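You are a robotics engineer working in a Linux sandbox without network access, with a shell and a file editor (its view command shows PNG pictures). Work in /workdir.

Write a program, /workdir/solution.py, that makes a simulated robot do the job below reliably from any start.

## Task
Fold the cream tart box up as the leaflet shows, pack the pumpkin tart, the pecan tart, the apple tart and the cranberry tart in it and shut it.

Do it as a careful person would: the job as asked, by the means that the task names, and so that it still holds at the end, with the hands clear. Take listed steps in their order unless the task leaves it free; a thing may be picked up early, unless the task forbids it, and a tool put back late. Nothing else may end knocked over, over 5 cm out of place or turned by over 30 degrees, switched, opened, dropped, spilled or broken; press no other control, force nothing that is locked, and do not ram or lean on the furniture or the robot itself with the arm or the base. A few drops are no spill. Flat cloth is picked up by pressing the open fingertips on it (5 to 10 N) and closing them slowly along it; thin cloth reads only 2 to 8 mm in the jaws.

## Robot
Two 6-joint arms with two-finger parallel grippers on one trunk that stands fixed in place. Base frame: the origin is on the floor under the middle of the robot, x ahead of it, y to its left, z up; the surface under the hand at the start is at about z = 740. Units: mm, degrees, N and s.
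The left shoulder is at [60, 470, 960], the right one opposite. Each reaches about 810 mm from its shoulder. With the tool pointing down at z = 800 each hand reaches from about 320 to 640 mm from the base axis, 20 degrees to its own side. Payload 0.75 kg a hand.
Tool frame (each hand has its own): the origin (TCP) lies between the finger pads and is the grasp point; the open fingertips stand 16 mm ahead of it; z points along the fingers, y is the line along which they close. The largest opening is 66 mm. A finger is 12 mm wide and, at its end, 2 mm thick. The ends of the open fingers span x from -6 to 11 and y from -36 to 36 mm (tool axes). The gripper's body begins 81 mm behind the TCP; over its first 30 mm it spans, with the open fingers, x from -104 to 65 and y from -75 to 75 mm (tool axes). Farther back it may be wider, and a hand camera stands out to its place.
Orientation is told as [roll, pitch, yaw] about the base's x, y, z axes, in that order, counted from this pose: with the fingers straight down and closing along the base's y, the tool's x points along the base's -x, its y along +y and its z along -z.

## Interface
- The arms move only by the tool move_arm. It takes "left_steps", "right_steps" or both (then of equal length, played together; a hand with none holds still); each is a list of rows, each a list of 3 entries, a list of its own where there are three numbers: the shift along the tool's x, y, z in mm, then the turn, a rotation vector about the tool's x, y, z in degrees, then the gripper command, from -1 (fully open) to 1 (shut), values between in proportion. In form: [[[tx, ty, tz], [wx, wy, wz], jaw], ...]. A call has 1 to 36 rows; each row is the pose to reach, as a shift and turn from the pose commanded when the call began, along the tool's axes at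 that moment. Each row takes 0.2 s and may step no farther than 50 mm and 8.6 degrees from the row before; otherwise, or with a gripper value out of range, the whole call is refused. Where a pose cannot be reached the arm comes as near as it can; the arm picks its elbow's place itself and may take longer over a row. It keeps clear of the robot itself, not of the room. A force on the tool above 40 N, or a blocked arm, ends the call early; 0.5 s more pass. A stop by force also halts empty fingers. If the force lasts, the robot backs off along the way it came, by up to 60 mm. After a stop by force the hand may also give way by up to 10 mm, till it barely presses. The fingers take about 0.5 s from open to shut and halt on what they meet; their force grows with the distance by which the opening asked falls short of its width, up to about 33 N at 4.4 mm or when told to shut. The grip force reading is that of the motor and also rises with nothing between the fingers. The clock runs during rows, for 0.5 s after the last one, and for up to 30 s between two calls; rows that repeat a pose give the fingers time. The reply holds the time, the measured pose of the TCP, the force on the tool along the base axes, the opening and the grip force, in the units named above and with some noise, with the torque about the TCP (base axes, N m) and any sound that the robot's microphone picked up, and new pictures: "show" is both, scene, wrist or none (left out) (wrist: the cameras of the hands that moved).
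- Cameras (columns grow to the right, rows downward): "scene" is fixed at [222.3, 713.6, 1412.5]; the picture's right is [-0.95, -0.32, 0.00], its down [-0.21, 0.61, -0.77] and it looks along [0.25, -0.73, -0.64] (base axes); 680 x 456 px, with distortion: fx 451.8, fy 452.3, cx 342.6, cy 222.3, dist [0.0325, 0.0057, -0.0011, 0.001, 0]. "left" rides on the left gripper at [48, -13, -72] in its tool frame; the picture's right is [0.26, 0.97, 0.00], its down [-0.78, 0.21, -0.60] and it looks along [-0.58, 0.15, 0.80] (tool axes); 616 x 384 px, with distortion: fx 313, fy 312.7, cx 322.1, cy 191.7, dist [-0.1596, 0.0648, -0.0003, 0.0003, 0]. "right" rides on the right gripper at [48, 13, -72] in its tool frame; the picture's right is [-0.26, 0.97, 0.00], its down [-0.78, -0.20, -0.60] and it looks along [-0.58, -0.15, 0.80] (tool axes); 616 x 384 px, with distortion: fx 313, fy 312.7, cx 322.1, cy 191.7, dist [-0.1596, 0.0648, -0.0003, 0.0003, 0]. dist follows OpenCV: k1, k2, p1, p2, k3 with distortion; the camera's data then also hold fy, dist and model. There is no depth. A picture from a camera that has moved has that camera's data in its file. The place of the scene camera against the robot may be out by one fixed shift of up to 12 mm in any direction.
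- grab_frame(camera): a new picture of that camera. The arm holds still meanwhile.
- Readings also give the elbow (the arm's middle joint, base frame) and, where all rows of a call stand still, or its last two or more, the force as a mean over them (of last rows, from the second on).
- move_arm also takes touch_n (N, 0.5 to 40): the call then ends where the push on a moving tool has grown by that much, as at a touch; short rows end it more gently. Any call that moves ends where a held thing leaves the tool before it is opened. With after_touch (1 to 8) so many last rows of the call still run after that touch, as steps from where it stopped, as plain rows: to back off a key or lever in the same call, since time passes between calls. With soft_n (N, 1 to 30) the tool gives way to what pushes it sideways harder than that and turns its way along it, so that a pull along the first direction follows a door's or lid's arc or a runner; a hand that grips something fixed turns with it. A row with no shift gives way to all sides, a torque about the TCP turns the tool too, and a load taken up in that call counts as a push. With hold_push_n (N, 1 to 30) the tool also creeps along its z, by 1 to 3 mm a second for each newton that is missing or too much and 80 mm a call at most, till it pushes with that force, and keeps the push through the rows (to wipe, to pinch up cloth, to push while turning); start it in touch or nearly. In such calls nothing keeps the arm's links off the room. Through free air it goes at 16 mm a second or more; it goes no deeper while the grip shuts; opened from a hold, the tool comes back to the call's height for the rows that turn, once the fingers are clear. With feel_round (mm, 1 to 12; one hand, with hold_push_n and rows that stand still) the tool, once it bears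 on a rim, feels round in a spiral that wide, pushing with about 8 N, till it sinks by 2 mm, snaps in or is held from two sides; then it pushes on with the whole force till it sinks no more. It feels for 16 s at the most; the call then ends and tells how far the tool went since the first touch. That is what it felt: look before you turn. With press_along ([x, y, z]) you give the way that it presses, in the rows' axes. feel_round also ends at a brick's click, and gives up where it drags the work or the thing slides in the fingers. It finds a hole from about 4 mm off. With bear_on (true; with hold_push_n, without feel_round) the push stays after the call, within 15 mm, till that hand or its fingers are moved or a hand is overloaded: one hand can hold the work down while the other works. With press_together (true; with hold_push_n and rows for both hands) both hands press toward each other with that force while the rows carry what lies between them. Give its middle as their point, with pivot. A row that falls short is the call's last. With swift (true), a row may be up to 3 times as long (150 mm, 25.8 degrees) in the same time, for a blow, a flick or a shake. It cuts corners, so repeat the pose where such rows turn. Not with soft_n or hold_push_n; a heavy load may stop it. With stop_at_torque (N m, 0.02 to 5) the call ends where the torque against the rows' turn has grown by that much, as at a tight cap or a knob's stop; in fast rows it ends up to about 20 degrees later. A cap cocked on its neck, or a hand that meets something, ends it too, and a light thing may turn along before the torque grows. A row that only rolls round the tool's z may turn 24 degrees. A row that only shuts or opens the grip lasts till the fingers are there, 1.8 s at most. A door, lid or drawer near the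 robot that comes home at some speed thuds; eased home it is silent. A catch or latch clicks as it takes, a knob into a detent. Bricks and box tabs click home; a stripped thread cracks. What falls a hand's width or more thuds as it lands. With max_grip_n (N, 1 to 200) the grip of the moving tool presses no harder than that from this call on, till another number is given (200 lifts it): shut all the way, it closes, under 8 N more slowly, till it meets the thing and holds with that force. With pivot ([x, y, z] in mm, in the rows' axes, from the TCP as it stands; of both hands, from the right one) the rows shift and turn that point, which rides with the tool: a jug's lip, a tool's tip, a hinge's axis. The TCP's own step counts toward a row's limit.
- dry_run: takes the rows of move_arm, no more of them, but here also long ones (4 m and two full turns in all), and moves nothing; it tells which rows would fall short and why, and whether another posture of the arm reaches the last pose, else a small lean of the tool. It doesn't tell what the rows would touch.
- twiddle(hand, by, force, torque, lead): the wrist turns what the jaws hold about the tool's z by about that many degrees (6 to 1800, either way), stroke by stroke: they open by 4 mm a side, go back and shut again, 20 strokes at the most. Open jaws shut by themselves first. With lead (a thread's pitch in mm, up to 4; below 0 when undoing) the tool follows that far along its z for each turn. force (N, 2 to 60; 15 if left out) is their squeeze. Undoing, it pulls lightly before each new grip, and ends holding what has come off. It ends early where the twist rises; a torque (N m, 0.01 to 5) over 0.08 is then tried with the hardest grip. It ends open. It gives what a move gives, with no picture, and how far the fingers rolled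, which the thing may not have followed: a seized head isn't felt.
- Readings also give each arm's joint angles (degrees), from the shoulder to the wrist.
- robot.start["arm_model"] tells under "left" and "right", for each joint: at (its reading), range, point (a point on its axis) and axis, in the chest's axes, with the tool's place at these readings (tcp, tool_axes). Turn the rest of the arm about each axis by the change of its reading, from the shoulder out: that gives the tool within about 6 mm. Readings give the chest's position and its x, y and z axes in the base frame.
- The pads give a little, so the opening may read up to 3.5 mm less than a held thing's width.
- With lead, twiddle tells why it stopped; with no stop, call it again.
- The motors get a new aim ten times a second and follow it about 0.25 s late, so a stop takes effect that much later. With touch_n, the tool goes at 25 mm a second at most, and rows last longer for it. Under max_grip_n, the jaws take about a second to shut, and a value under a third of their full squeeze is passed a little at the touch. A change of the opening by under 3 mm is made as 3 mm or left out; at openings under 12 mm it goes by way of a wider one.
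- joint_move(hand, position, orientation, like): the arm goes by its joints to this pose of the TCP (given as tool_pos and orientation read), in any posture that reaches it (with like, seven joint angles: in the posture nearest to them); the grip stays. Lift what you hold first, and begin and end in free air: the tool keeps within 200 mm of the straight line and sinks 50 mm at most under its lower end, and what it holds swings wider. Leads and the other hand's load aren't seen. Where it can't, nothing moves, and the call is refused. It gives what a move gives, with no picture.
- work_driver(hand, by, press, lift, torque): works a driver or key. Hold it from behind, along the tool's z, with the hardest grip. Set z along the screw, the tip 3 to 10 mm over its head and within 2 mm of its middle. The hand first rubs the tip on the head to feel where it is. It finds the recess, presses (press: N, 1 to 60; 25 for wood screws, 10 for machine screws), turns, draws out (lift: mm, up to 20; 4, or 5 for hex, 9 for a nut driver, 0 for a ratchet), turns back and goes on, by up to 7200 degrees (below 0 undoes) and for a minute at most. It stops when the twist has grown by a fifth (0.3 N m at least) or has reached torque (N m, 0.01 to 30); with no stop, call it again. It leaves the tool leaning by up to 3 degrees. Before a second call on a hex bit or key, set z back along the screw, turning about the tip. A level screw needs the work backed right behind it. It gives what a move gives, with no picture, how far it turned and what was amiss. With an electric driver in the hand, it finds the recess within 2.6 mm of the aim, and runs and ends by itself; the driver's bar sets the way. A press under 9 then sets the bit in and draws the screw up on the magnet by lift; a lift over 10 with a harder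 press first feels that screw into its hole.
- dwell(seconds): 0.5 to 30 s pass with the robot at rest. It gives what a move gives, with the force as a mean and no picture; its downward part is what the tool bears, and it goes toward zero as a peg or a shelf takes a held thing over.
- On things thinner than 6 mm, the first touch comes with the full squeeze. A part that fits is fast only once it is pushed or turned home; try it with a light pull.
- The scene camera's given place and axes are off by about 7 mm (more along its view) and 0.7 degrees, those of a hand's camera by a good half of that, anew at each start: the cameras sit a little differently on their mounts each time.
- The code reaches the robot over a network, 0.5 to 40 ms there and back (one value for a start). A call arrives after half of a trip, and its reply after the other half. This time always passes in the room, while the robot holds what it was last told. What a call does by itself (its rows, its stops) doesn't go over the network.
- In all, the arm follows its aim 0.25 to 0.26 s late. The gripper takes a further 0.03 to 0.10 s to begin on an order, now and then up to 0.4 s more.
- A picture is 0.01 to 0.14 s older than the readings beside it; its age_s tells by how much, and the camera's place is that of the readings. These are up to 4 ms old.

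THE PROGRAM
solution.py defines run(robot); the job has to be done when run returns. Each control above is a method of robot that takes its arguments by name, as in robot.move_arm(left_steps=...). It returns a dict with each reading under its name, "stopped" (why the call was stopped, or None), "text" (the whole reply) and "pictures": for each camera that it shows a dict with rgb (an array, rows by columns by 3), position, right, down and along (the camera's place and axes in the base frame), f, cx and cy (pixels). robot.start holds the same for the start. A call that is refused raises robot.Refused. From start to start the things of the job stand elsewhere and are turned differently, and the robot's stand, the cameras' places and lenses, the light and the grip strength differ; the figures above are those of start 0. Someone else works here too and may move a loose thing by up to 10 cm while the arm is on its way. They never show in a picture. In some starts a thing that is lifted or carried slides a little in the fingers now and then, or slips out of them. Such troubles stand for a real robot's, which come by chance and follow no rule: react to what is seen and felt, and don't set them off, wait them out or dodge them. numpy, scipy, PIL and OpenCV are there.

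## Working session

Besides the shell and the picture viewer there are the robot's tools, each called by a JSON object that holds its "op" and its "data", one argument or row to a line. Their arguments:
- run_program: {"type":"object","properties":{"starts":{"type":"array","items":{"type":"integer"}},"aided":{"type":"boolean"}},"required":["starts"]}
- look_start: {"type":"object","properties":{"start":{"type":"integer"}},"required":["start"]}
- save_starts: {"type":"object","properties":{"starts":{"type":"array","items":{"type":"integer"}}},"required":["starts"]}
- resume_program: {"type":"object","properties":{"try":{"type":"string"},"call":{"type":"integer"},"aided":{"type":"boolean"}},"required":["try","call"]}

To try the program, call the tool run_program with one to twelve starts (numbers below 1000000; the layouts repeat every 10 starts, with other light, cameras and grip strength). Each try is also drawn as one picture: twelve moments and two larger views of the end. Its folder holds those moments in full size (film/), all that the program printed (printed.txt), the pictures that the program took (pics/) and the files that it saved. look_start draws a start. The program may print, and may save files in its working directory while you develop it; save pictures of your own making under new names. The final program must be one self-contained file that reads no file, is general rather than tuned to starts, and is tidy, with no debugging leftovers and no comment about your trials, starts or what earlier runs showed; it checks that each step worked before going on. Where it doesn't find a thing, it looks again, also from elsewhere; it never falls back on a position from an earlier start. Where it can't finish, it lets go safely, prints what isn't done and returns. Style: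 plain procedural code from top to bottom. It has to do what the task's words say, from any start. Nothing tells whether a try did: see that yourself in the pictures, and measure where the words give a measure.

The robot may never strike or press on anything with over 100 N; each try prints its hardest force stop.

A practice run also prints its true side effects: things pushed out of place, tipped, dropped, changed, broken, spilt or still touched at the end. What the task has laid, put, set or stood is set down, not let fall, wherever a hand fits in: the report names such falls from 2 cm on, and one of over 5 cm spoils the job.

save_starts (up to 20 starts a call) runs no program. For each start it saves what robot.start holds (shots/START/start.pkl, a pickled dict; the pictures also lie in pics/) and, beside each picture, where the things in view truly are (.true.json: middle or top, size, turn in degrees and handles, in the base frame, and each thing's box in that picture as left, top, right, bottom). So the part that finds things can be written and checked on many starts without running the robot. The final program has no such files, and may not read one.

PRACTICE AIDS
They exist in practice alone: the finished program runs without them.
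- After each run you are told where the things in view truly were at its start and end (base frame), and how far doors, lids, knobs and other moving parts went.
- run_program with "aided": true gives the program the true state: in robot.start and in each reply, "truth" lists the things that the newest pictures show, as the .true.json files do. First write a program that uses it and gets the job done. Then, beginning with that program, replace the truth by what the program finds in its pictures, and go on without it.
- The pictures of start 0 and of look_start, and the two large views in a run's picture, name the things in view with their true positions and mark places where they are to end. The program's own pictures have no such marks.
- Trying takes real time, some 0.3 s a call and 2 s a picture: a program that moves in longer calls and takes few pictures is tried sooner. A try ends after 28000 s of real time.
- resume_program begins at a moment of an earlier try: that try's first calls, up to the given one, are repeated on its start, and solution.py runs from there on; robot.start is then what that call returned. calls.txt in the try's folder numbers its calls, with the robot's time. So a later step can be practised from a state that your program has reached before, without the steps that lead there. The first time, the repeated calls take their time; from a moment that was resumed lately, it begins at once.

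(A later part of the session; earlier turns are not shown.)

```bash
cd /workdir && cat src/g_pack.py src/h_shut.py
```

```text
# ---------------------------------------------------------------- the tarts

# Colours over that of the table, as logarithms: green, red less green, green less blue.
FILLINGS = {'pumpkin': (0.35, 0.28, 0.56), 'pecan': (-0.08, 0.19, 0.15), 'apple': (0.87, -0.16, 0.35), 'cranberry': (-0.55, 0.65, -0.22)}
CRUST = np.array([0.55, -0.02, 0.3])
HUE = np.array([[0, 1, 0], [1, -1, 0], [0, 1, -1.0]]).T
HUE_SPREAD = np.array([0.45, 0.07, 0.13])
RING = turn(Z, np.arange(0, 360, 10))[:, :, 0]
HALF_TART, FILLING_TOP = 10.0, 18.5
SLOTS = np.array([(x, y, 2 * CARD + HALF_TART) for y in (32, -29) for x in (31, -31)])
TART_LEANS = (0, 10, -10, 20, -20, 28, -28, 35, -35, 42, -42)


def like_colour(c, colour):
    spread = HUE_SPREAD + 0.25 * np.maximum(np.abs(colour) - 0.2, 0) * [0, 1, 1]
    return np.exp(-(((c @ HUE - colour) / spread) ** 2).sum(-1) / 2)


def like_filling(c, kind):
    """The fillings are glossy, so some white light may be added to their colours."""
    light = (WOOD * np.exp(FILLINGS[kind] @ np.linalg.inv(HUE)) / 255) ** 2.2
    return np.max([like_colour(c, np.log(255 * (light + sheen) ** (1 / 2.2) / WOOD) @ HUE) for sheen in (0, 0.015, 0.04)], 0)


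def in_frame(pose, points):
    Q, t = frame(pose)
    return (points - t) @ Q


def support(place):
    """Height over the table of what lies under this place."""
    if (np.abs(in_frame(job.pose, at_height(place, 0))[:2]) < 80).all():
        return 2 * CARD
    return BOARD_TOP * (np.abs(in_frame(job.board, at_height(place, 0))[:2]) < [90, 105]).all()


def centre_tart(views, kind, place, reach):
    """The middle of a tart near this place, by the round edge of its filling, and how well its colours fit."""
    height, walls = support(place), box_blocks()
    across = (CRUST - FILLINGS[kind]) / HUE_SPREAD ** 2
    across /= across @ (CRUST - FILLINGS[kind])

    def rings(view, places, radii):
        points = at_height(places, height + FILLING_TOP)[..., None, None, :] + np.array(radii)[:, None, None] * RING
        return pick_pixels(colours(view), project(view, camera_pose(view, state()), points))

    def shown(view):
        return in_sight(view, camera_pose(view, state()), at_height(place, height + FILLING_TOP) + 24 * RING, walls)

    for spacing in (reach / 5, reach / 15, 0.25):
        places, score = place + lattice(np.arange(-5, 6), np.arange(-5, 6))[:, :2] * spacing, np.zeros(121)
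        for view in views:
            crust = np.clip((rings(view, places, (17, 18.5, 21.5, 23)) @ HUE - FILLINGS[kind]) @ across, 0, 1)
            score += ([-1, -1, 1, 1] @ crust) @ shown(view)
        place = places[score.argmax()]
    seen = np.array([shown(view) for view in views])
    fits = np.array([[like_filling(rings(view, place, (9, 12, 15)), kind).mean(0),
                      like_colour(rings(view, place, (22, 23.5)), CRUST).max(0)] for view in views])
    fit = (fits * seen[:, None]).sum((0, 2)).min() / max(seen.sum(), 1)
    return at_height(place, height + HALF_TART), fit * (seen.any(0).mean() > 0.6)


def find_tart(views, kind):
    disc = lattice(np.arange(-33, 34, 3), np.arange(-33, 34, 3))
    radius, found = np.hypot(*disc[:, :2].T), []
    weights = 3.0 * ((radius > 6) & (radius < 18)) - ((radius > 24) & (radius < 33))
    for height in (FILLING_TOP + BOARD_TOP, FILLING_TOP + CARD):
        for pose, _ in search(views, lambda c: (2 * like_filling(c, kind) - 0.8) * not_robot(c), disc + height * Z, weights, [0]):
            found.append(centre_tart(views, kind, pose[:2], 10))
    return max(found, key=lambda f: f[1])


def view_from_above(hand, target, distances, turned):
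    """A photo as steeply down on the target as the arm manages, from the side given by turned where there is a choice."""
    qs = viewpoints(hand, target, distances)
    if not len(qs):
        raise Trouble(f'the {hand} arm finds no place to look from')
    p, R = forward(hand, qs)
    sight = unit(p + R @ job.first_views[hand].place - target)
    return photo_from(hand, qs[(sight @ unit(Z + 0.3 * turn(Z, turned) @ X) - np.abs(qs - joints(hand)).max(1) / 1500).argmax()])


def nearest_hand(point):
    return min(HANDS, key=lambda hand: np.linalg.norm(point - SHOULDER[hand]))


def look_for_tarts(kinds):
    """Find the board and these tarts, looking first where they were last seen and then farther around."""
    views = []
    for k in range(6):
        around = [job.tarts[kind] for kind in kinds if kind in job.tarts] or [at_height(job.board[:2], 22)]
        target = np.mean(around, 0) if k < 4 else on_table(-100 * Y)
        views.append(view_from_above(nearest_hand(target), target, (260, 300) if k < 2 else (340, 400), 180 + 100 * k))
        if k == 0:
            continue
        board, fit = search_board(views, job.board)
        if fit > 0.35:
            job.board = board
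        found = {kind: find_tart(views, kind) for kind in kinds}
        job.tarts.update({kind: middle for kind, (middle, fit) in found.items() if fit > 0.4})
        if all(fit > 0.4 for _, fit in found.values()):
            furnish()
            return
    raise Trouble('a tart is not to be seen')


def tart_blocks(middles):
    return [block(turn(Z, a), middle, (-24, -11, -HALF_TART), (24, 11, HALF_TART)) for middle in middles for a in (0, 45, 90, 135)]


def is_packed(kind):
    return (np.abs(in_frame(job.pose, job.tarts[kind])[:2] - [0, 1.5]) < [45, 40]).all()


def furnish():
    """Bring the list of things that the arms keep clear of up to date."""
    loose = [middle for middle in job.tarts.values() if support(middle[:2]) == 0]
    job.room = job.fixed + [board_block(job.board)] + [block(np.eye(3), middle, (-27, -27, -10), (27, 27, 14)) for middle in loose]
    job.packed = [block(np.eye(3), job.tarts[kind], (-27, -27, -10), (27, 27, 12)) for kind in job.tarts if is_packed(kind)]


def grasp_choices(box, middle, leans, width):
    """Ways to bring the fingers down on both sides of a tart."""
    choices = []
    for lean, heading in itertools.product(leans, range(0, 360, 10)):
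        R = turn(Z, heading) @ turn(Y, -lean) @ DOWN
        way = [spot(middle + (1 + up) * Z - R @ [2.5, 0, 11], R, width, box) for up in (75, 35, 0)]
        choices.append(option(abs(lean) / 7, way, lean=lean, heading=heading))
    return choices


def takes(kind, box):
    """The ways in which a hand can take this tart, in the box's frame, best first and with their scores."""
    middles = {name: in_frame(job.pose, middle) for name, middle in job.tarts.items()}
    choices = grasp_choices(box, middles.pop(kind), TART_LEANS, OPEN)
    choices = [c for c in choices if clearance(c, tart_blocks(middles.values())) > 0]
    found = []
    for hand in HANDS if choices else ():
        room, posture = reach_room(hand, choices, job.pose[None], job.fixed)
        found += [(min(2 * r, c.clear) - c.cost, hand, c, k) for c, r, k in zip(choices, room[0], posture[0]) if r > 0]
    if not found:
        raise Trouble(f'no hand reaches the {kind} tart')
    return sorted(found, key=lambda f: -f[0])


def allot_slots():
    """The tarts that are farthest away need the most lean, so they get the slots that are farthest from the arm."""
    shoulder = SHOULDER[nearest_hand(at_height(job.board[:2], 0))]
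    job.slots = dict(zip(sorted(FILLINGS, key=lambda kind: -np.linalg.norm(job.tarts[kind] - shoulder)), SLOTS))


def plan_put(angles, kind, _):
    _, hand, take, _ = takes(kind, SimpleNamespace(blocks={}))[0]
    earlier = [job.slots[name] for name in itertools.takewhile(kind.__ne__, FILLINGS)]
    return task(grasp_choices(shape(angles), job.slots[kind], {take.lean, -take.lean}, 58), hands=(hand,), things=tart_blocks(earlier))


def carry_way(hand, take, put, posture, others):
    """The way from the tart's place to its slot, no higher than need be, or None if the arm cannot follow it."""
    (p0, R0, _, _, box, _), p1 = take.way[-1], put.way[-1][0]
    blocks, way = [*box.blocks.values(), *tart_blocks(others)], []
    turned, count = (put.heading - take.heading + 180) % 360 - 180, int(np.linalg.norm(p1 - p0) / 20) + 3
    for t in np.linspace(0, 1, count):
        p, R = (p0 + t * (p1 - p0)) * [1, 1, 0], turn(Z, t * turned) @ R0
        points = np.vstack([HAND_POINTS @ R.T, finger_points(50)[::2] @ R.T, R @ [2.5, 0, 11] + 30 * RING - (HALF_TART + 1) * Z])
        height = next((z for z in range(44, 200, 4) if distance(points + p + z * Z, blocks).min() > 9), 200)
        way.append([p + height * Z, R, 0, NO_FORCE])
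    heights = np.pad([p[2] for p, *_ in way], 1, 'edge')
    for k, point in enumerate(way):
        point[0][2] = heights[k:k + 3].max()
    q, room = inverse(hand, *(np.array(part) for part in list(zip(*placed(way + [put.way[-1]])))[:2]))
    return way if room[posture].min() > 2 and np.abs(np.diff(q[posture], axis=0)).max() < 30 else None


def plan_carry(kind):
    """How to take a tart and where and how to put it: the hand keeps its lean, so that the tart stays level."""
    others = [in_frame(job.pose, middle) for name, middle in job.tarts.items() if name != kind]
    free = [slot for slot in SLOTS if all(np.linalg.norm((slot - other)[:2]) > 53 for other in others)]
    options, pairs = takes(kind, shape(job.angles)), []
    for slot in free:
        for hand in {hand for _, hand, *_ in options}:
            leans = {take.lean for _, by, take, _ in options if by == hand}
            puts = [c for c in grasp_choices(shape(job.angles), slot, leans, 58) if clearance(c, tart_blocks(others)) > 0]
            rooms = reach_room(hand, puts, job.pose[None], job.room)[0][0] if puts else []
            pairs += [(min(room, put.clear) + score - 20 * (slot != job.slots[kind]).any() - abs((put.heading - take.heading + 180) % 360 - 180) / 25, hand, take, put, posture)
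                      for put, room in zip(puts, rooms) if room > 0 for score, by, take, posture in options if by == hand and take.lean == put.lean]
    for _, hand, take, put, posture in sorted(pairs, key=lambda pair: -pair[0])[:40]:
        way = carry_way(hand, take, put, posture, others)
        if way:
            return SimpleNamespace(hand=hand, posture=posture, take=take.way, way=way, put=put.way)
    raise Trouble(f'no way into the box for the {kind} tart')


def pack(kind):
    """Carry one tart from where it stands to a free slot."""
    plan = plan_carry(kind)
    hand = plan.hand
    park(OTHER[hand])
    hover(hand, plan.take, plan.posture)
    middle, fit = centre_tart([still_photo(hand)], kind, job.tarts[kind][:2], 8)
    if fit < 0.4:
        raise Trouble(f'the {kind} tart has moved')
    correction, job.tarts[kind] = in_frame(job.pose, middle) - in_frame(job.pose, job.tarts[kind]), middle
    take = [(p + correction, *rest) for p, *rest in plan.take]
    go(hand, take[:2], step=20)
    go(hand, take[2:], step=8, rest=1)
    grip(hand, 0, rest=1, max_grip_n=4)
    try:
        held, slips = opening(hand), job.slips
        if not 38 < held < 58:
            raise Trouble(f'the fingers missed the {kind} tart')
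        for way, step in ((plan.way[:1], 12), (plan.way[1:], 25), ([(plan.put[-1][0] + 8 * Z, plan.put[-1][1], 0, NO_FORCE)], 10)):
            go(hand, way, step=step)
            if opening(hand) < held - 8:
                job.tarts[kind] = arm[hand].p
                raise Trouble(f'the {kind} tart slipped out of the fingers')
        shift(hand, -8.5 * Z, step=4, rest=1)
        job.tarts[kind] = at_height((arm[hand].p + arm[hand].R @ [2.5, 0, 11])[:2], SLOTS[0, 2])
    finally:
        grip(hand, 58, rest=2, max_grip_n=200)
    go(hand, plan.put[-2::-1], step=12)


# ---------------------------------------------------------------- shutting the lid

def on_outside(box, name, y, off=0.0):
    R, t = box.places[name]
    return t + R @ [0, y, -CARD - off]


def shut_from_behind(angles, scale, along, roll):
    """The shut fingers push the lid up and over, and then go down to back the back wall."""
    hinge, start, way = hinge_frame(shape(angles), 'back wall'), np.array([angles['back wall'], angles['lid']]), []
    # hinge angles, the fingertips' distance from the lid's hinge, and the hand's lean
    stages = ((start - [4, 2], 185, 66), (start - [4, 2], 130, 66), ((35, 12), 130, 66), ((55, 16), 130, 66), ((72, 21), 110, 66),
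              ((84, 24), 80, 66), ((89, 28), 58, 62), ((90, 38), 58, 55), ((90, 48), 60, 48), ((90, 57), 66, 42),
              ((90, 63), 74, 38), ((89, 68), 82, 35))
    for k, (bends, reach, out) in enumerate(stages):
        R = astride(hinge, 66 - (66 - out) * scale, along, 1) @ turn(Z, roll)
        now = shape(angles, zip(LID, np.maximum(bends, start) if k > 1 else bends))
        p = touching(now, 'lid', (0, 134 + min(reach, 130)), R, 0, 0) + max(0, reach - 130) * now.places['lid'][0][:, 1]
        way.append(spot(p, R, 0, now, LID))
    wall = touching(now, 'back wall', (0, 117), R, 0, 0)
    for point in (p + [0, 20, 12], wall + [0, 20, 45], wall + 12 * Y, wall, wall + [0, 40, 10]):
        way.append(spot(point, R, 0, now, LID))
    return way


def shut_from_the_front(angles, along, flip, lean):
    """The fingers back the front wall; then they take the lid's corner, tuck the flap in and press the lid down."""
    def box(lid, flap):
        return shape(angles, zip(LID, (88, lid, flap)))

    hinge, flap, touches = hinge_frame(shape(angles), 'front wall'), min(angles['lid flap'], 88), FRONT + LID
    R = astride(hinge, 45, along, flip)
    wall = touching(box(62, flap), 'front wall', (0, -119.5), R, 0, 0)
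    way = [spot(wall + by, R, 0, box(62, flap), FRONT) for by in ([0, -30, 60], -15 * Y, 0, -35 * Y, [0, -35, 70])]
    # the lid's and the flap's angles, the outer finger's place on the flap, and the fingers' gaps to flap and lid
    for lid, bend, reach, off, above in ((60, flap, 32, 10, 12), (70, flap, 32, 10, 0), (70, flap, 32, 0, 0), (71, 90, 32, 0, 0),
                                         (72, 103, 32, 0, 0), (77, 100, 28, 0, 0), (81, 95, 20, 0, 0)):
        top, front = on_outside(box(lid, bend), 'lid', 262, above), on_outside(box(lid, bend), 'lid flap', 286 + reach, off)
        R = astride(hinge, np.degrees(np.arctan2((top - front)[2], (top - front)[1])), along, flip)
        width = min(np.linalg.norm(top - front), OPEN)
        way.append(spot((top + front) / 2 - R @ fingertip(0, 0), R, width, box(lid, bend), touches))
    R = astride(hinge, lean, along, flip)
    for lid in (81, 86, 90):
        way.append(spot(touching(box(lid, 90), 'lid', (0, 262), R, 52, -flip), R, 52, box(lid, 90), touches))
    return way + [raised(way[-1], 120)]


def plan_shut(angles, *_):
    front = [option(abs(along) / 6 + (lean - 15) / 5, shut_from_the_front(angles, along, flip, lean))
             for along, flip, lean in itertools.product(LEANS, FLIPS, (15, 28))]
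    rear = [option(abs(along) / 6 + 4 * (1 - scale), shut_from_behind(angles, scale, along, roll))
            for scale, along, roll in itertools.product((1, 0.65, 0.3), LEANS, (0, 90, 180, 270))]
    plan = task(front, rear, together=((slice(0, 3), slice(0, 12, 3)), (slice(2, 7), slice(11, 12)),
                                       (slice(6, 7), slice(11, 16)), (slice(6, None), slice(15, 17))))
    plan.boxes = [shape(angles), plan.boxes[-1]]
    return plan


def shut(chosen):
    front, rear, near, far = chosen.way, chosen.help, chosen.hand, OTHER[chosen.hand]
    hover(far, rear, chosen.help_posture)
    job.holder = far
    hover(near, front, chosen.posture)
    glance(HANDS)
    for hand in HANDS:
        grip(hand, 0)
    go(near, front[:2], step=20)
    go(near, front[2:3], step=6)
    go(far, rear[:2], step=20)
    go(far, rear[2:12], step=10, degrees=4)
    go(near, front[3:4], step=6)
    go(near, front[4:6], step=15)
    go(near, front[6:7], step=6)
    go(far, rear[12:16], step=12)
    for point in front[7:-1]:
        go(near, [point], step=5, degrees=3)
    move(near, [(None, None, None, -10 * Z)], rest=2)
    wait(3)
    go(far, rear[16:], step=12)
    move(near, [(None, None, None, NO_FORCE)])
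    shift(near, 20 * Z, step=4)
    lift_off(near, 120)
```

```bash
cd /workdir && cat src/i_place.py src/j_steps.py src/z_run.py t12.py off.py dev.py
```

```text
# ---------------------------------------------------------------- sliding the box to where the hands reach

PLACES = lattice(np.arange(300, 521, 20), np.arange(-100, 221, 25), np.arange(-30, 71, 12))


def suits(plan, poses):
    """How well each of these places of the box suits a step."""
    score = 2 * standing_room(plan.boxes, poses, job.room) - 20
    live = score > -18
    if live.any():
        score[live] = np.minimum(score[live], np.max([s[0].max((1, 2)) for s in rate(plan, poses[live], 3).values()], 0))
    return np.where(live, score, -99)


def standing_walls():
    return [name for name in SIDES + ('front wall',) * job.locked if 65 < job.angles[name] < 110]


def best_places(steps):
    """Places for the box, best first, that suit as many of the coming steps as can be done without moving it again."""
    places = PLACES if standing_walls() else lattice(np.arange(300, 521, 10), np.arange(-100, 221, 15), job.pose[2:])
    worst, total = np.zeros((2, len(places)))
    for k, step in enumerate(steps):
        loss = (step.scores() if places is PLACES else suits(step.nominal(), places)) - step.scores().max()
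        if k and np.minimum(worst, loss).max() < -4 and not step.follows:
            break
        worst, total = np.minimum(worst, loss), total + loss
    way = np.abs(places - job.pose) @ [1 / 100, 1 / 100, 1 / 20]
    return places[np.argsort(-(worst + total / 4 - way))[:12]]


def drag_path(goal):
    """Places that the box can slide through to the goal without touching anything, or None."""
    boxes = [shape(job.angles)]
    need = min(8, standing_room(boxes, job.pose[None], job.room)[0] - 0.5)
    detours = lattice((0, -40, 40, -80), (0, -40, 40, 80), (0, -15, 15))
    for detour in detours[np.argsort(np.abs(detours).sum(1))]:
        middle = (job.pose + goal) / 2 + detour
        path = np.vstack([np.linspace(job.pose, middle, 9)[:-1], np.linspace(middle, goal, 9)])
        if standing_room(boxes, path, job.room).min() >= need:
            return path
    return None


def follow(choices, path):
    """The hand and the choice with which it goes farthest along the path, and the places that it gets through."""
    choices, found = task(choices).work, []
    for hand in HANDS:
        room, posture = reach_room(hand, choices, path, job.room)
        room = np.minimum.accumulate(np.where(posture == posture[0], np.minimum(room, [c.clear for c in choices]), -1))
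        found += [((r > 3).sum(), r[r > 3].min(initial=ENOUGH) - c.cost, hand, c.way, k) for c, r, k in zip(choices, room.T, posture[0])]
    count, _, hand, way, posture = max(found, key=lambda f: f[:2])
    if count < 3:
        raise Trouble('no hand can move the box')
    get_ready(SimpleNamespace(hand=hand, way=way, posture=posture, help=None))
    return hand, way, np.vstack([job.pose, path[1:count]])


def drag(path):
    """Press the fingertips on the floor of the flat blank and slide it along the path."""
    box, choices = shape(job.angles), []
    for heading, lean in itertools.product(range(0, 360, 20), (0, 15, -15, 30, -30)):
        R = turn(Z, heading) @ turn(Y, lean) @ DOWN
        down = spot(standing(R, OPEN, 0, 2 * CARD * Z), R, OPEN, box)
        choices.append(option(abs(lean) / 6, [raised(down), down]))
    hand, way, path = follow(choices, path)
    p, R, *_ = way[-1]
    go(hand, [(p + 15 * Z, R, OPEN, NO_FORCE)], step=30)
    go(hand, [(p + 2 * Z, R, OPEN, NO_FORCE), (p, R, OPEN, -22 * Z)], step=8, rest=1, newtons=7)
    pulls = 6 * unit(np.diff(path, axis=0) * [1, 1, 0] + 1e-6) - 22 * Z
    move(hand, [(*placed(way[-1:], pose)[0][:3], pull) for pose, pull in zip(path[1:], pulls)], step=10, gliding=True)
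    job.pose = path[-1]
    lift_off(hand)


def carry(path):
    """Take a standing wall by its faces and draw the box along the path."""
    box, choices = shape(job.angles), []
    for name, offset, slant, flip in itertools.product(standing_walls(), (0, -35, 35), LEANS, FLIPS):
        panel, (Q, t) = PANELS[name], box.places[name]
        R, tip = Q @ tool_axes(turn(Z, slant) @ -panel.outward, flip * Z), panel.hinge + 32 * panel.outward + offset * panel.axis
        down = spot(t + Q @ tip - R @ fingertip(0, 0) + 3 * Y * (name == 'front wall'), R, 26, box, family(name))
        choices.append(option(abs(slant) / 6 + abs(offset) / 20, [raised(down), down]))
    hand, way, path = follow(choices, path)
    go(hand, way[-1:], step=14)
    grip(hand, 0, rest=1, max_grip_n=200)
    if not 1 < opening(hand) < 14:
        raise Trouble('the fingers missed the wall')
    lifted = [(way[-1][0] + 2 * Z, way[-1][1], 0, NO_FORCE)]
    move(hand, [placed(lifted, pose)[0] for pose in path], step=12, degrees=3)
    job.pose = path[-1]
    shift(hand, -2 * Z, rest=1)
    grip(hand, 26, rest=1)
    lift_off(hand)


def make_room(steps):
    """Slide the box elsewhere if the first of these steps, with those that must follow it there, cannot well be done where it is."""
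    group = steps[:1] + list(itertools.takewhile(lambda step: step.follows, steps[1:]))
    for tolerance in (6, 9, 12):
        if all(suits(step.nominal(), job.pose[None])[0] > step.scores().max() - tolerance for step in group):
            return
        path = next((path for path in map(drag_path, best_places(steps)) if path is not None), None)
        if path is None or np.abs(path[-1] - path[0]).max() < 4:
            return
        (carry if standing_walls() else drag)(path)
        look(wide=True)


# ---------------------------------------------------------------- the leaflet's steps

def edge_height(name):
    R, t = folded(job.angles)[name]
    return (t + R @ (PANELS[name].hinge + free_edge(name) * PANELS[name].outward))[2] - CARD


def add_step(steps, words, name, plan, act, done, after, top=None, follows=False):
    """after gives, for each hinge that the step may change, its lowest, its usual and its highest angle."""
    before = {**steps[-1].before, **{hinge: a[1] for hinge, a in steps[-1].after.items()}} if steps else dict(job.angles)
    step = SimpleNamespace(words=words, name=name, plan=plan, act=act, done=done, before=before, after=after, top=top, follows=follows)
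    step.nominal = functools.cache(lambda: plan(before, name, top))
    step.scores = functools.cache(lambda: suits(step.nominal(), PLACES))
    steps.append(step)


def list_steps():
    steps = []

    def lifting(name, after):
        add_step(steps, f'lift the {name}', name, plan_pick, pick, lambda: edge_height(name) > 5, after)

    def folding(name, plan, act, least, after, top=None):
        add_step(steps, f'fold the {name}', name, plan, act, lambda: job.angles[name] >= least, after, top)

    for side in SIDES:
        lifting(side, {side: (0, 18, 45)})
        folding(side, plan_side, fold_side, 85, {**dict.fromkeys(family(side), (-50, -27, 10)), side: (0, 92, 120)}, 163)
    for ear in FRONT_EARS + BACK_EARS:
        folding(ear, plan_ear, fold_ear, 82, {ear: (-50, 88, 120), PANELS[ear].parent: (60, 84, 105)}, 153)
    lifting('inner wall', {'front wall': (0, 0, 18), 'wall top': (0, 8, 20), 'inner wall': (0, 4, 40)})
    folding('front wall', plan_raise, raise_front, 35, {'front wall': (0, 51, 80), 'wall top': (0, 26, 50), 'inner wall': (0, 10, 80)})
    add_step(steps, 'roll the inner wall in and lock it', 'inner wall', plan_roll, roll_front,
             lambda: job.angles['wall top'] + job.angles['inner wall'] > 165 and job.angles['front wall'] > 83,
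             {'front wall': (30, 90, 96), 'wall top': (0, 79, 90), 'inner wall': (20, 100, 185),
              **dict.fromkeys(SIDES, (75, 90, 96)), **dict.fromkeys(FRONT_EARS, (80, 90, 100))})
    lifting('lid flap', {'lid flap': (0, 19, 45)})
    lid = {'back wall': (0, 42, 66), 'lid': (-6, 14, 36), 'lid flap': (-30, 15, 36)}
    folding('back wall', plan_lift, lift_lid, 20, lid)
    for wing in WINGS:
        folding(wing, plan_wing, clamp_fold, 84, {**lid, 'lid flap': (-40, 0, 30), wing: (0, 89, 120)}, 160)
    folding('lid flap', plan_flap, clamp_fold, 58, {**lid, 'back wall': (0, 17, 60), 'lid flap': (-30, 70, 100)}, 125)
    for k, kind in enumerate(FILLINGS):
        add_step(steps, f'pack the {kind} tart', kind, plan_put, pack, functools.partial(is_packed, kind), {}, follows=k > 0)
    add_step(steps, 'shut the lid', 'lid', plan_shut, shut, lambda: job.angles['back wall'] > 82 and job.angles['lid'] > 84,
             {'back wall': (10, 88, 93), 'lid': (10, 92, 98), 'lid flap': (60, 86, 100)}, follows=True)
    return steps


def retreat():
    """Open the fingers and take both hands up and away."""
    for hand in sorted(HANDS, key=lambda hand: hand == job.holder):
        try:
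            move(hand, [(None, None, None, NO_FORCE)], newtons=13)
            if arm[hand].width < 25 and opening(hand) > 1.5:
                grip(hand, min(opening(hand) + 15, OPEN), rest=1, max_grip_n=200)
            shift(hand, 6 * Z)
            if air(hand, joints(hand), other=False) < 25:
                lift_off(hand, 120, back=25)
        except (Trouble, job.robot.Refused) as trouble:
            print(f'Backing off: {trouble}.')
    job.holder = None


def check(step, finished):
    """Look at what a step has done."""
    if step.act is pack:
        look_for_tarts([step.name] if finished else list(FILLINGS))
        if not finished:
            look(wide=True)
        return
    if finished:
        job.angles.update({hinge: usual for hinge, (_, usual, _) in step.after.items()})
    look({hinge: (low, high) for hinge, (low, _, high) in step.after.items()}, wide=not finished)


def carry_out(steps):
    """Do the first of these steps, and again if the pictures show that it has not held."""
    step, top = steps[0], steps[0].top
    for _ in range(5):
        if step.done():
            return
        finished = False
        try:
            if not step.follows:
                make_room(steps)
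            step.act(step.name if step.act is pack else choose(step.plan(job.angles, step.name, top)))
            let_go()
            finished = True
        except (Trouble, job.robot.Refused) as trouble:
            print(f'Trying to {step.words}: {trouble}.')
            retreat()
        check(step, finished)
        if top and finished and job.angles[step.name] > 50:
            top = min(top + 1.2 * (step.after[step.name][1] - job.angles[step.name]), 170)
    if not step.done():
        raise Trouble(f'could not {step.words}')


# ---------------------------------------------------------------- the job

def begin(robot):
    vars(job).update(robot=robot, reply=robot.start, clicks=0, slips=0, looks=0, holder=None, locked=False,
                     pose=None, angles=dict.fromkeys(PANELS, 0.0), room=[PLATFORM], fixed=[PLATFORM], edge=(X, 0),
                     packed=[], tarts={}, cache={})
    for hand in HANDS:
        arm[hand] = SimpleNamespace(offset=np.zeros(6), shift=np.zeros(3), mount=np.zeros(6), width=OPEN)
        take_up(hand)
    job.first_views = {camera: make_view(camera, picture) for camera, picture in robot.start['pictures'].items()}


def run(robot):
    begin(robot)
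    steps = list_steps()
    try:
        survey([job.first_views['scene']])
        look_for_tarts(list(FILLINGS))
        allot_slots()
        while steps:
            carry_out(steps)
            steps.pop(0)
    except (Trouble, robot.Refused) as trouble:
        print(f'Giving up: {trouble}. Not done: ' + '; '.join(step.words for step in steps) + '.')
        retreat()
    else:
        print('The box is folded, packed and shut.')
    for hand in HANDS:
        try:
            park(hand)
        except (Trouble, robot.Refused) as trouble:
            print(f'The {hand} arm stays where it is: {trouble}.')
from t8 import *
np.set_printoptions(precision=0,suppress=True,linewidth=200)
for k in map(int,sys.argv[1:]):
    snap(k); L=dev.load(glob.glob(f'runs/07[01]_start{k}')[0]); T=truth_of(L); V=[v for v in views_of(L) if v.camera!='scene']; t=time.time()
    job.tarts={}; out=[]
    for kind in FILLINGS:
        m,fit=0,0; c=np.array(T[kind+' tart']['centre'],float); job.tarts[kind]=c
    print('start',k,job.pose,*out,'t %.1f'%(time.time()-t)); t=time.time()
    steps=list_steps(); allot_slots()
    def drag(path): print('    drag',path[0],path[8],path[-1]); job.pose=path[-1]
    M.drag=drag; M.look=lambda **k:None
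    while steps:
        s=steps[0]; job.angles=dict(s.before)
        if not s.follows: make_room(steps)
        try:
            if s.act is pack:
                c=plan_carry(s.name); info=c.hand[0]+' %.0f'%np.degrees(np.arccos(-c.put[0][1][2,2]))+str(c.put[-1][0][:2]); job.tarts[s.name]=on_table(c.put[-1][0]+c.put[-1][1]@[2.5,0,11]-Z)
            else: c=choose(s.nominal()); info=c.hand[0]
        except Trouble as e: info='!!'+str(e)
        print(f"{''.join(w[0] for w in s.words.split() if w!='the')} {info} {suits(s.nominal(),job.pose[None])[0]:.0f}/{s.scores().max():.0f}",end='; '); steps.pop(0)
    print('t %.0f'%(time.time()-t))
import numpy as np, cv2, dev, glob, pickle, time, copy
import main as M
from main import *
from mont import mont
def fresh():
    job.pose=None; job.angles=dict.fromkeys(PANELS,0.); job.room=[PLATFORM]; job.packed=[]; job.holder=None; job.cache={}
    for h in HANDS: arm[h]=SimpleNamespace(offset=np.zeros(6),shift=np.zeros(3),mount=np.zeros(6),width=OPEN)
def views_of(L,pred=lambda d:True):
    out=[]
    for d in L:
        if 'left_tool_pos' in d['r']: job.reply=d['r']
        for c,p in (d['r'].get('pictures') or {}).items():
            if pred(d): v=make_view(c,p); v.d=d; out.append(v)
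    return out
def draw(v,x,without=(),k=1,label=''):
    im=cv2.resize(np.ascontiguousarray(v.rgb[...,::-1]).astype(np.uint8),None,fx=k,fy=k,interpolation=cv2.INTER_CUBIC)
    e=outline_in(v,x,without); o,c=seek_edges(v,e,2)
    for p,cl,cr in zip(e.pixels,c,e.crisp): cv2.circle(im,tuple(np.round(((p+.5)*k-.5)*8).astype(int)),int(8*(1+k/3)),((0,200,0) if cr else (255,128,0)) if cl>.5 else ((0,0,255) if cr else (255,0,255)),-1,cv2.LINE_AA,3)
    cv2.putText(im,f"{v.d['n'] if hasattr(v,'d') else ''} {label}",(5,22),0,.7,(0,255,255),2)
    return im
def truepose(L):
    for d in L:
        for t in d['r'].get('truth') or []:
            if t['name']=='cream tart box': return np.array([*t['centre'][:2],t['yaw']],float)
def truth_of(L):
    T={}
    for d in L:
        for t in d['r'].get('truth') or []: T[t['name']]=t
    return T
# development wrapper: logs all calls; not part of the final program
import sys, pickle, copy, time, traceback, numpy as np
np.set_printoptions(suppress=True,precision=1,linewidth=170)
class Proxy:
    def __init__(s,robot,G,n=0):
        s.r=robot; s.G=G; s.start=robot.start; s.Refused=robot.Refused; s.n=n; s.tag=''; s.things={}; s.fresh=set()
        s.f=open('log.pkl','wb'); s.note(robot.start,'start',{}); s.t0=time.time()
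    def note(s,r,name,kw):
        if r.get('truth'):
            s.fresh={t['name'] for t in r['truth']}
            for t in r['truth']: s.things[t['name']]=t
        job=s.G['job']; d=dict(n=s.n,call=name,kw=kw,tag=s.tag,r=r)
        if r.get('pictures'): d['job']=s.snap(); d['things']=copy.deepcopy(s.things)
        pickle.dump(d,s.f); s.f.flush()
    def snap(s,full=False):
        return copy.deepcopy(({k:v for k,v in vars(s.G['job']).items() if k not in ('robot','reply','cache')+(() if full else ('first_views',))},{h:vars(a) for h,a in s.G['arm'].items()}))
    def mark(s,name):
        pickle.dump(dict(n=s.n,call='mark',tag=name,job=s.snap(name=='surveyed'),things=copy.deepcopy(s.things),r={}),s.f); s.f.flush()
    def __getattr__(s,name):
        def call(**kw):
            r=getattr(s.r,name)(**kw); s.n+=1; s.note(r,name,kw); return r
        return call
def load(run):
    import glob
    if isinstance(run,int): run=glob.glob(f'/workdir/runs/{run:03d}_*')[0]
    out=[]
    with open(run+'/log.pkl','rb') as f:
        while True:
            try: out.append(pickle.load(f))
            except EOFError: return out
def restore(G,d):
    from types import SimpleNamespace
    j,a=copy.deepcopy(d['job']); vars(G['job']).update(j); G['job'].cache={}
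    for h in a: G['arm'][h]=SimpleNamespace(**a[h])
def guarded(f,G):
    def run(robot):
        sys.stdout=open('out.txt','w',buffering=1)
        t=time.time(); c=time.process_time(); P=Proxy(robot,G)
        try: f(P)
        except Exception: traceback.print_exc(file=sys.stdout)
        print('calls',P.n,'robot s',G['job'].reply['time_s'],'real s %.0f cpu %.0f'%(time.time()-t,time.process_time()-c),time.strftime('%H:%M:%S',time.gmtime(t)))
    return run
```

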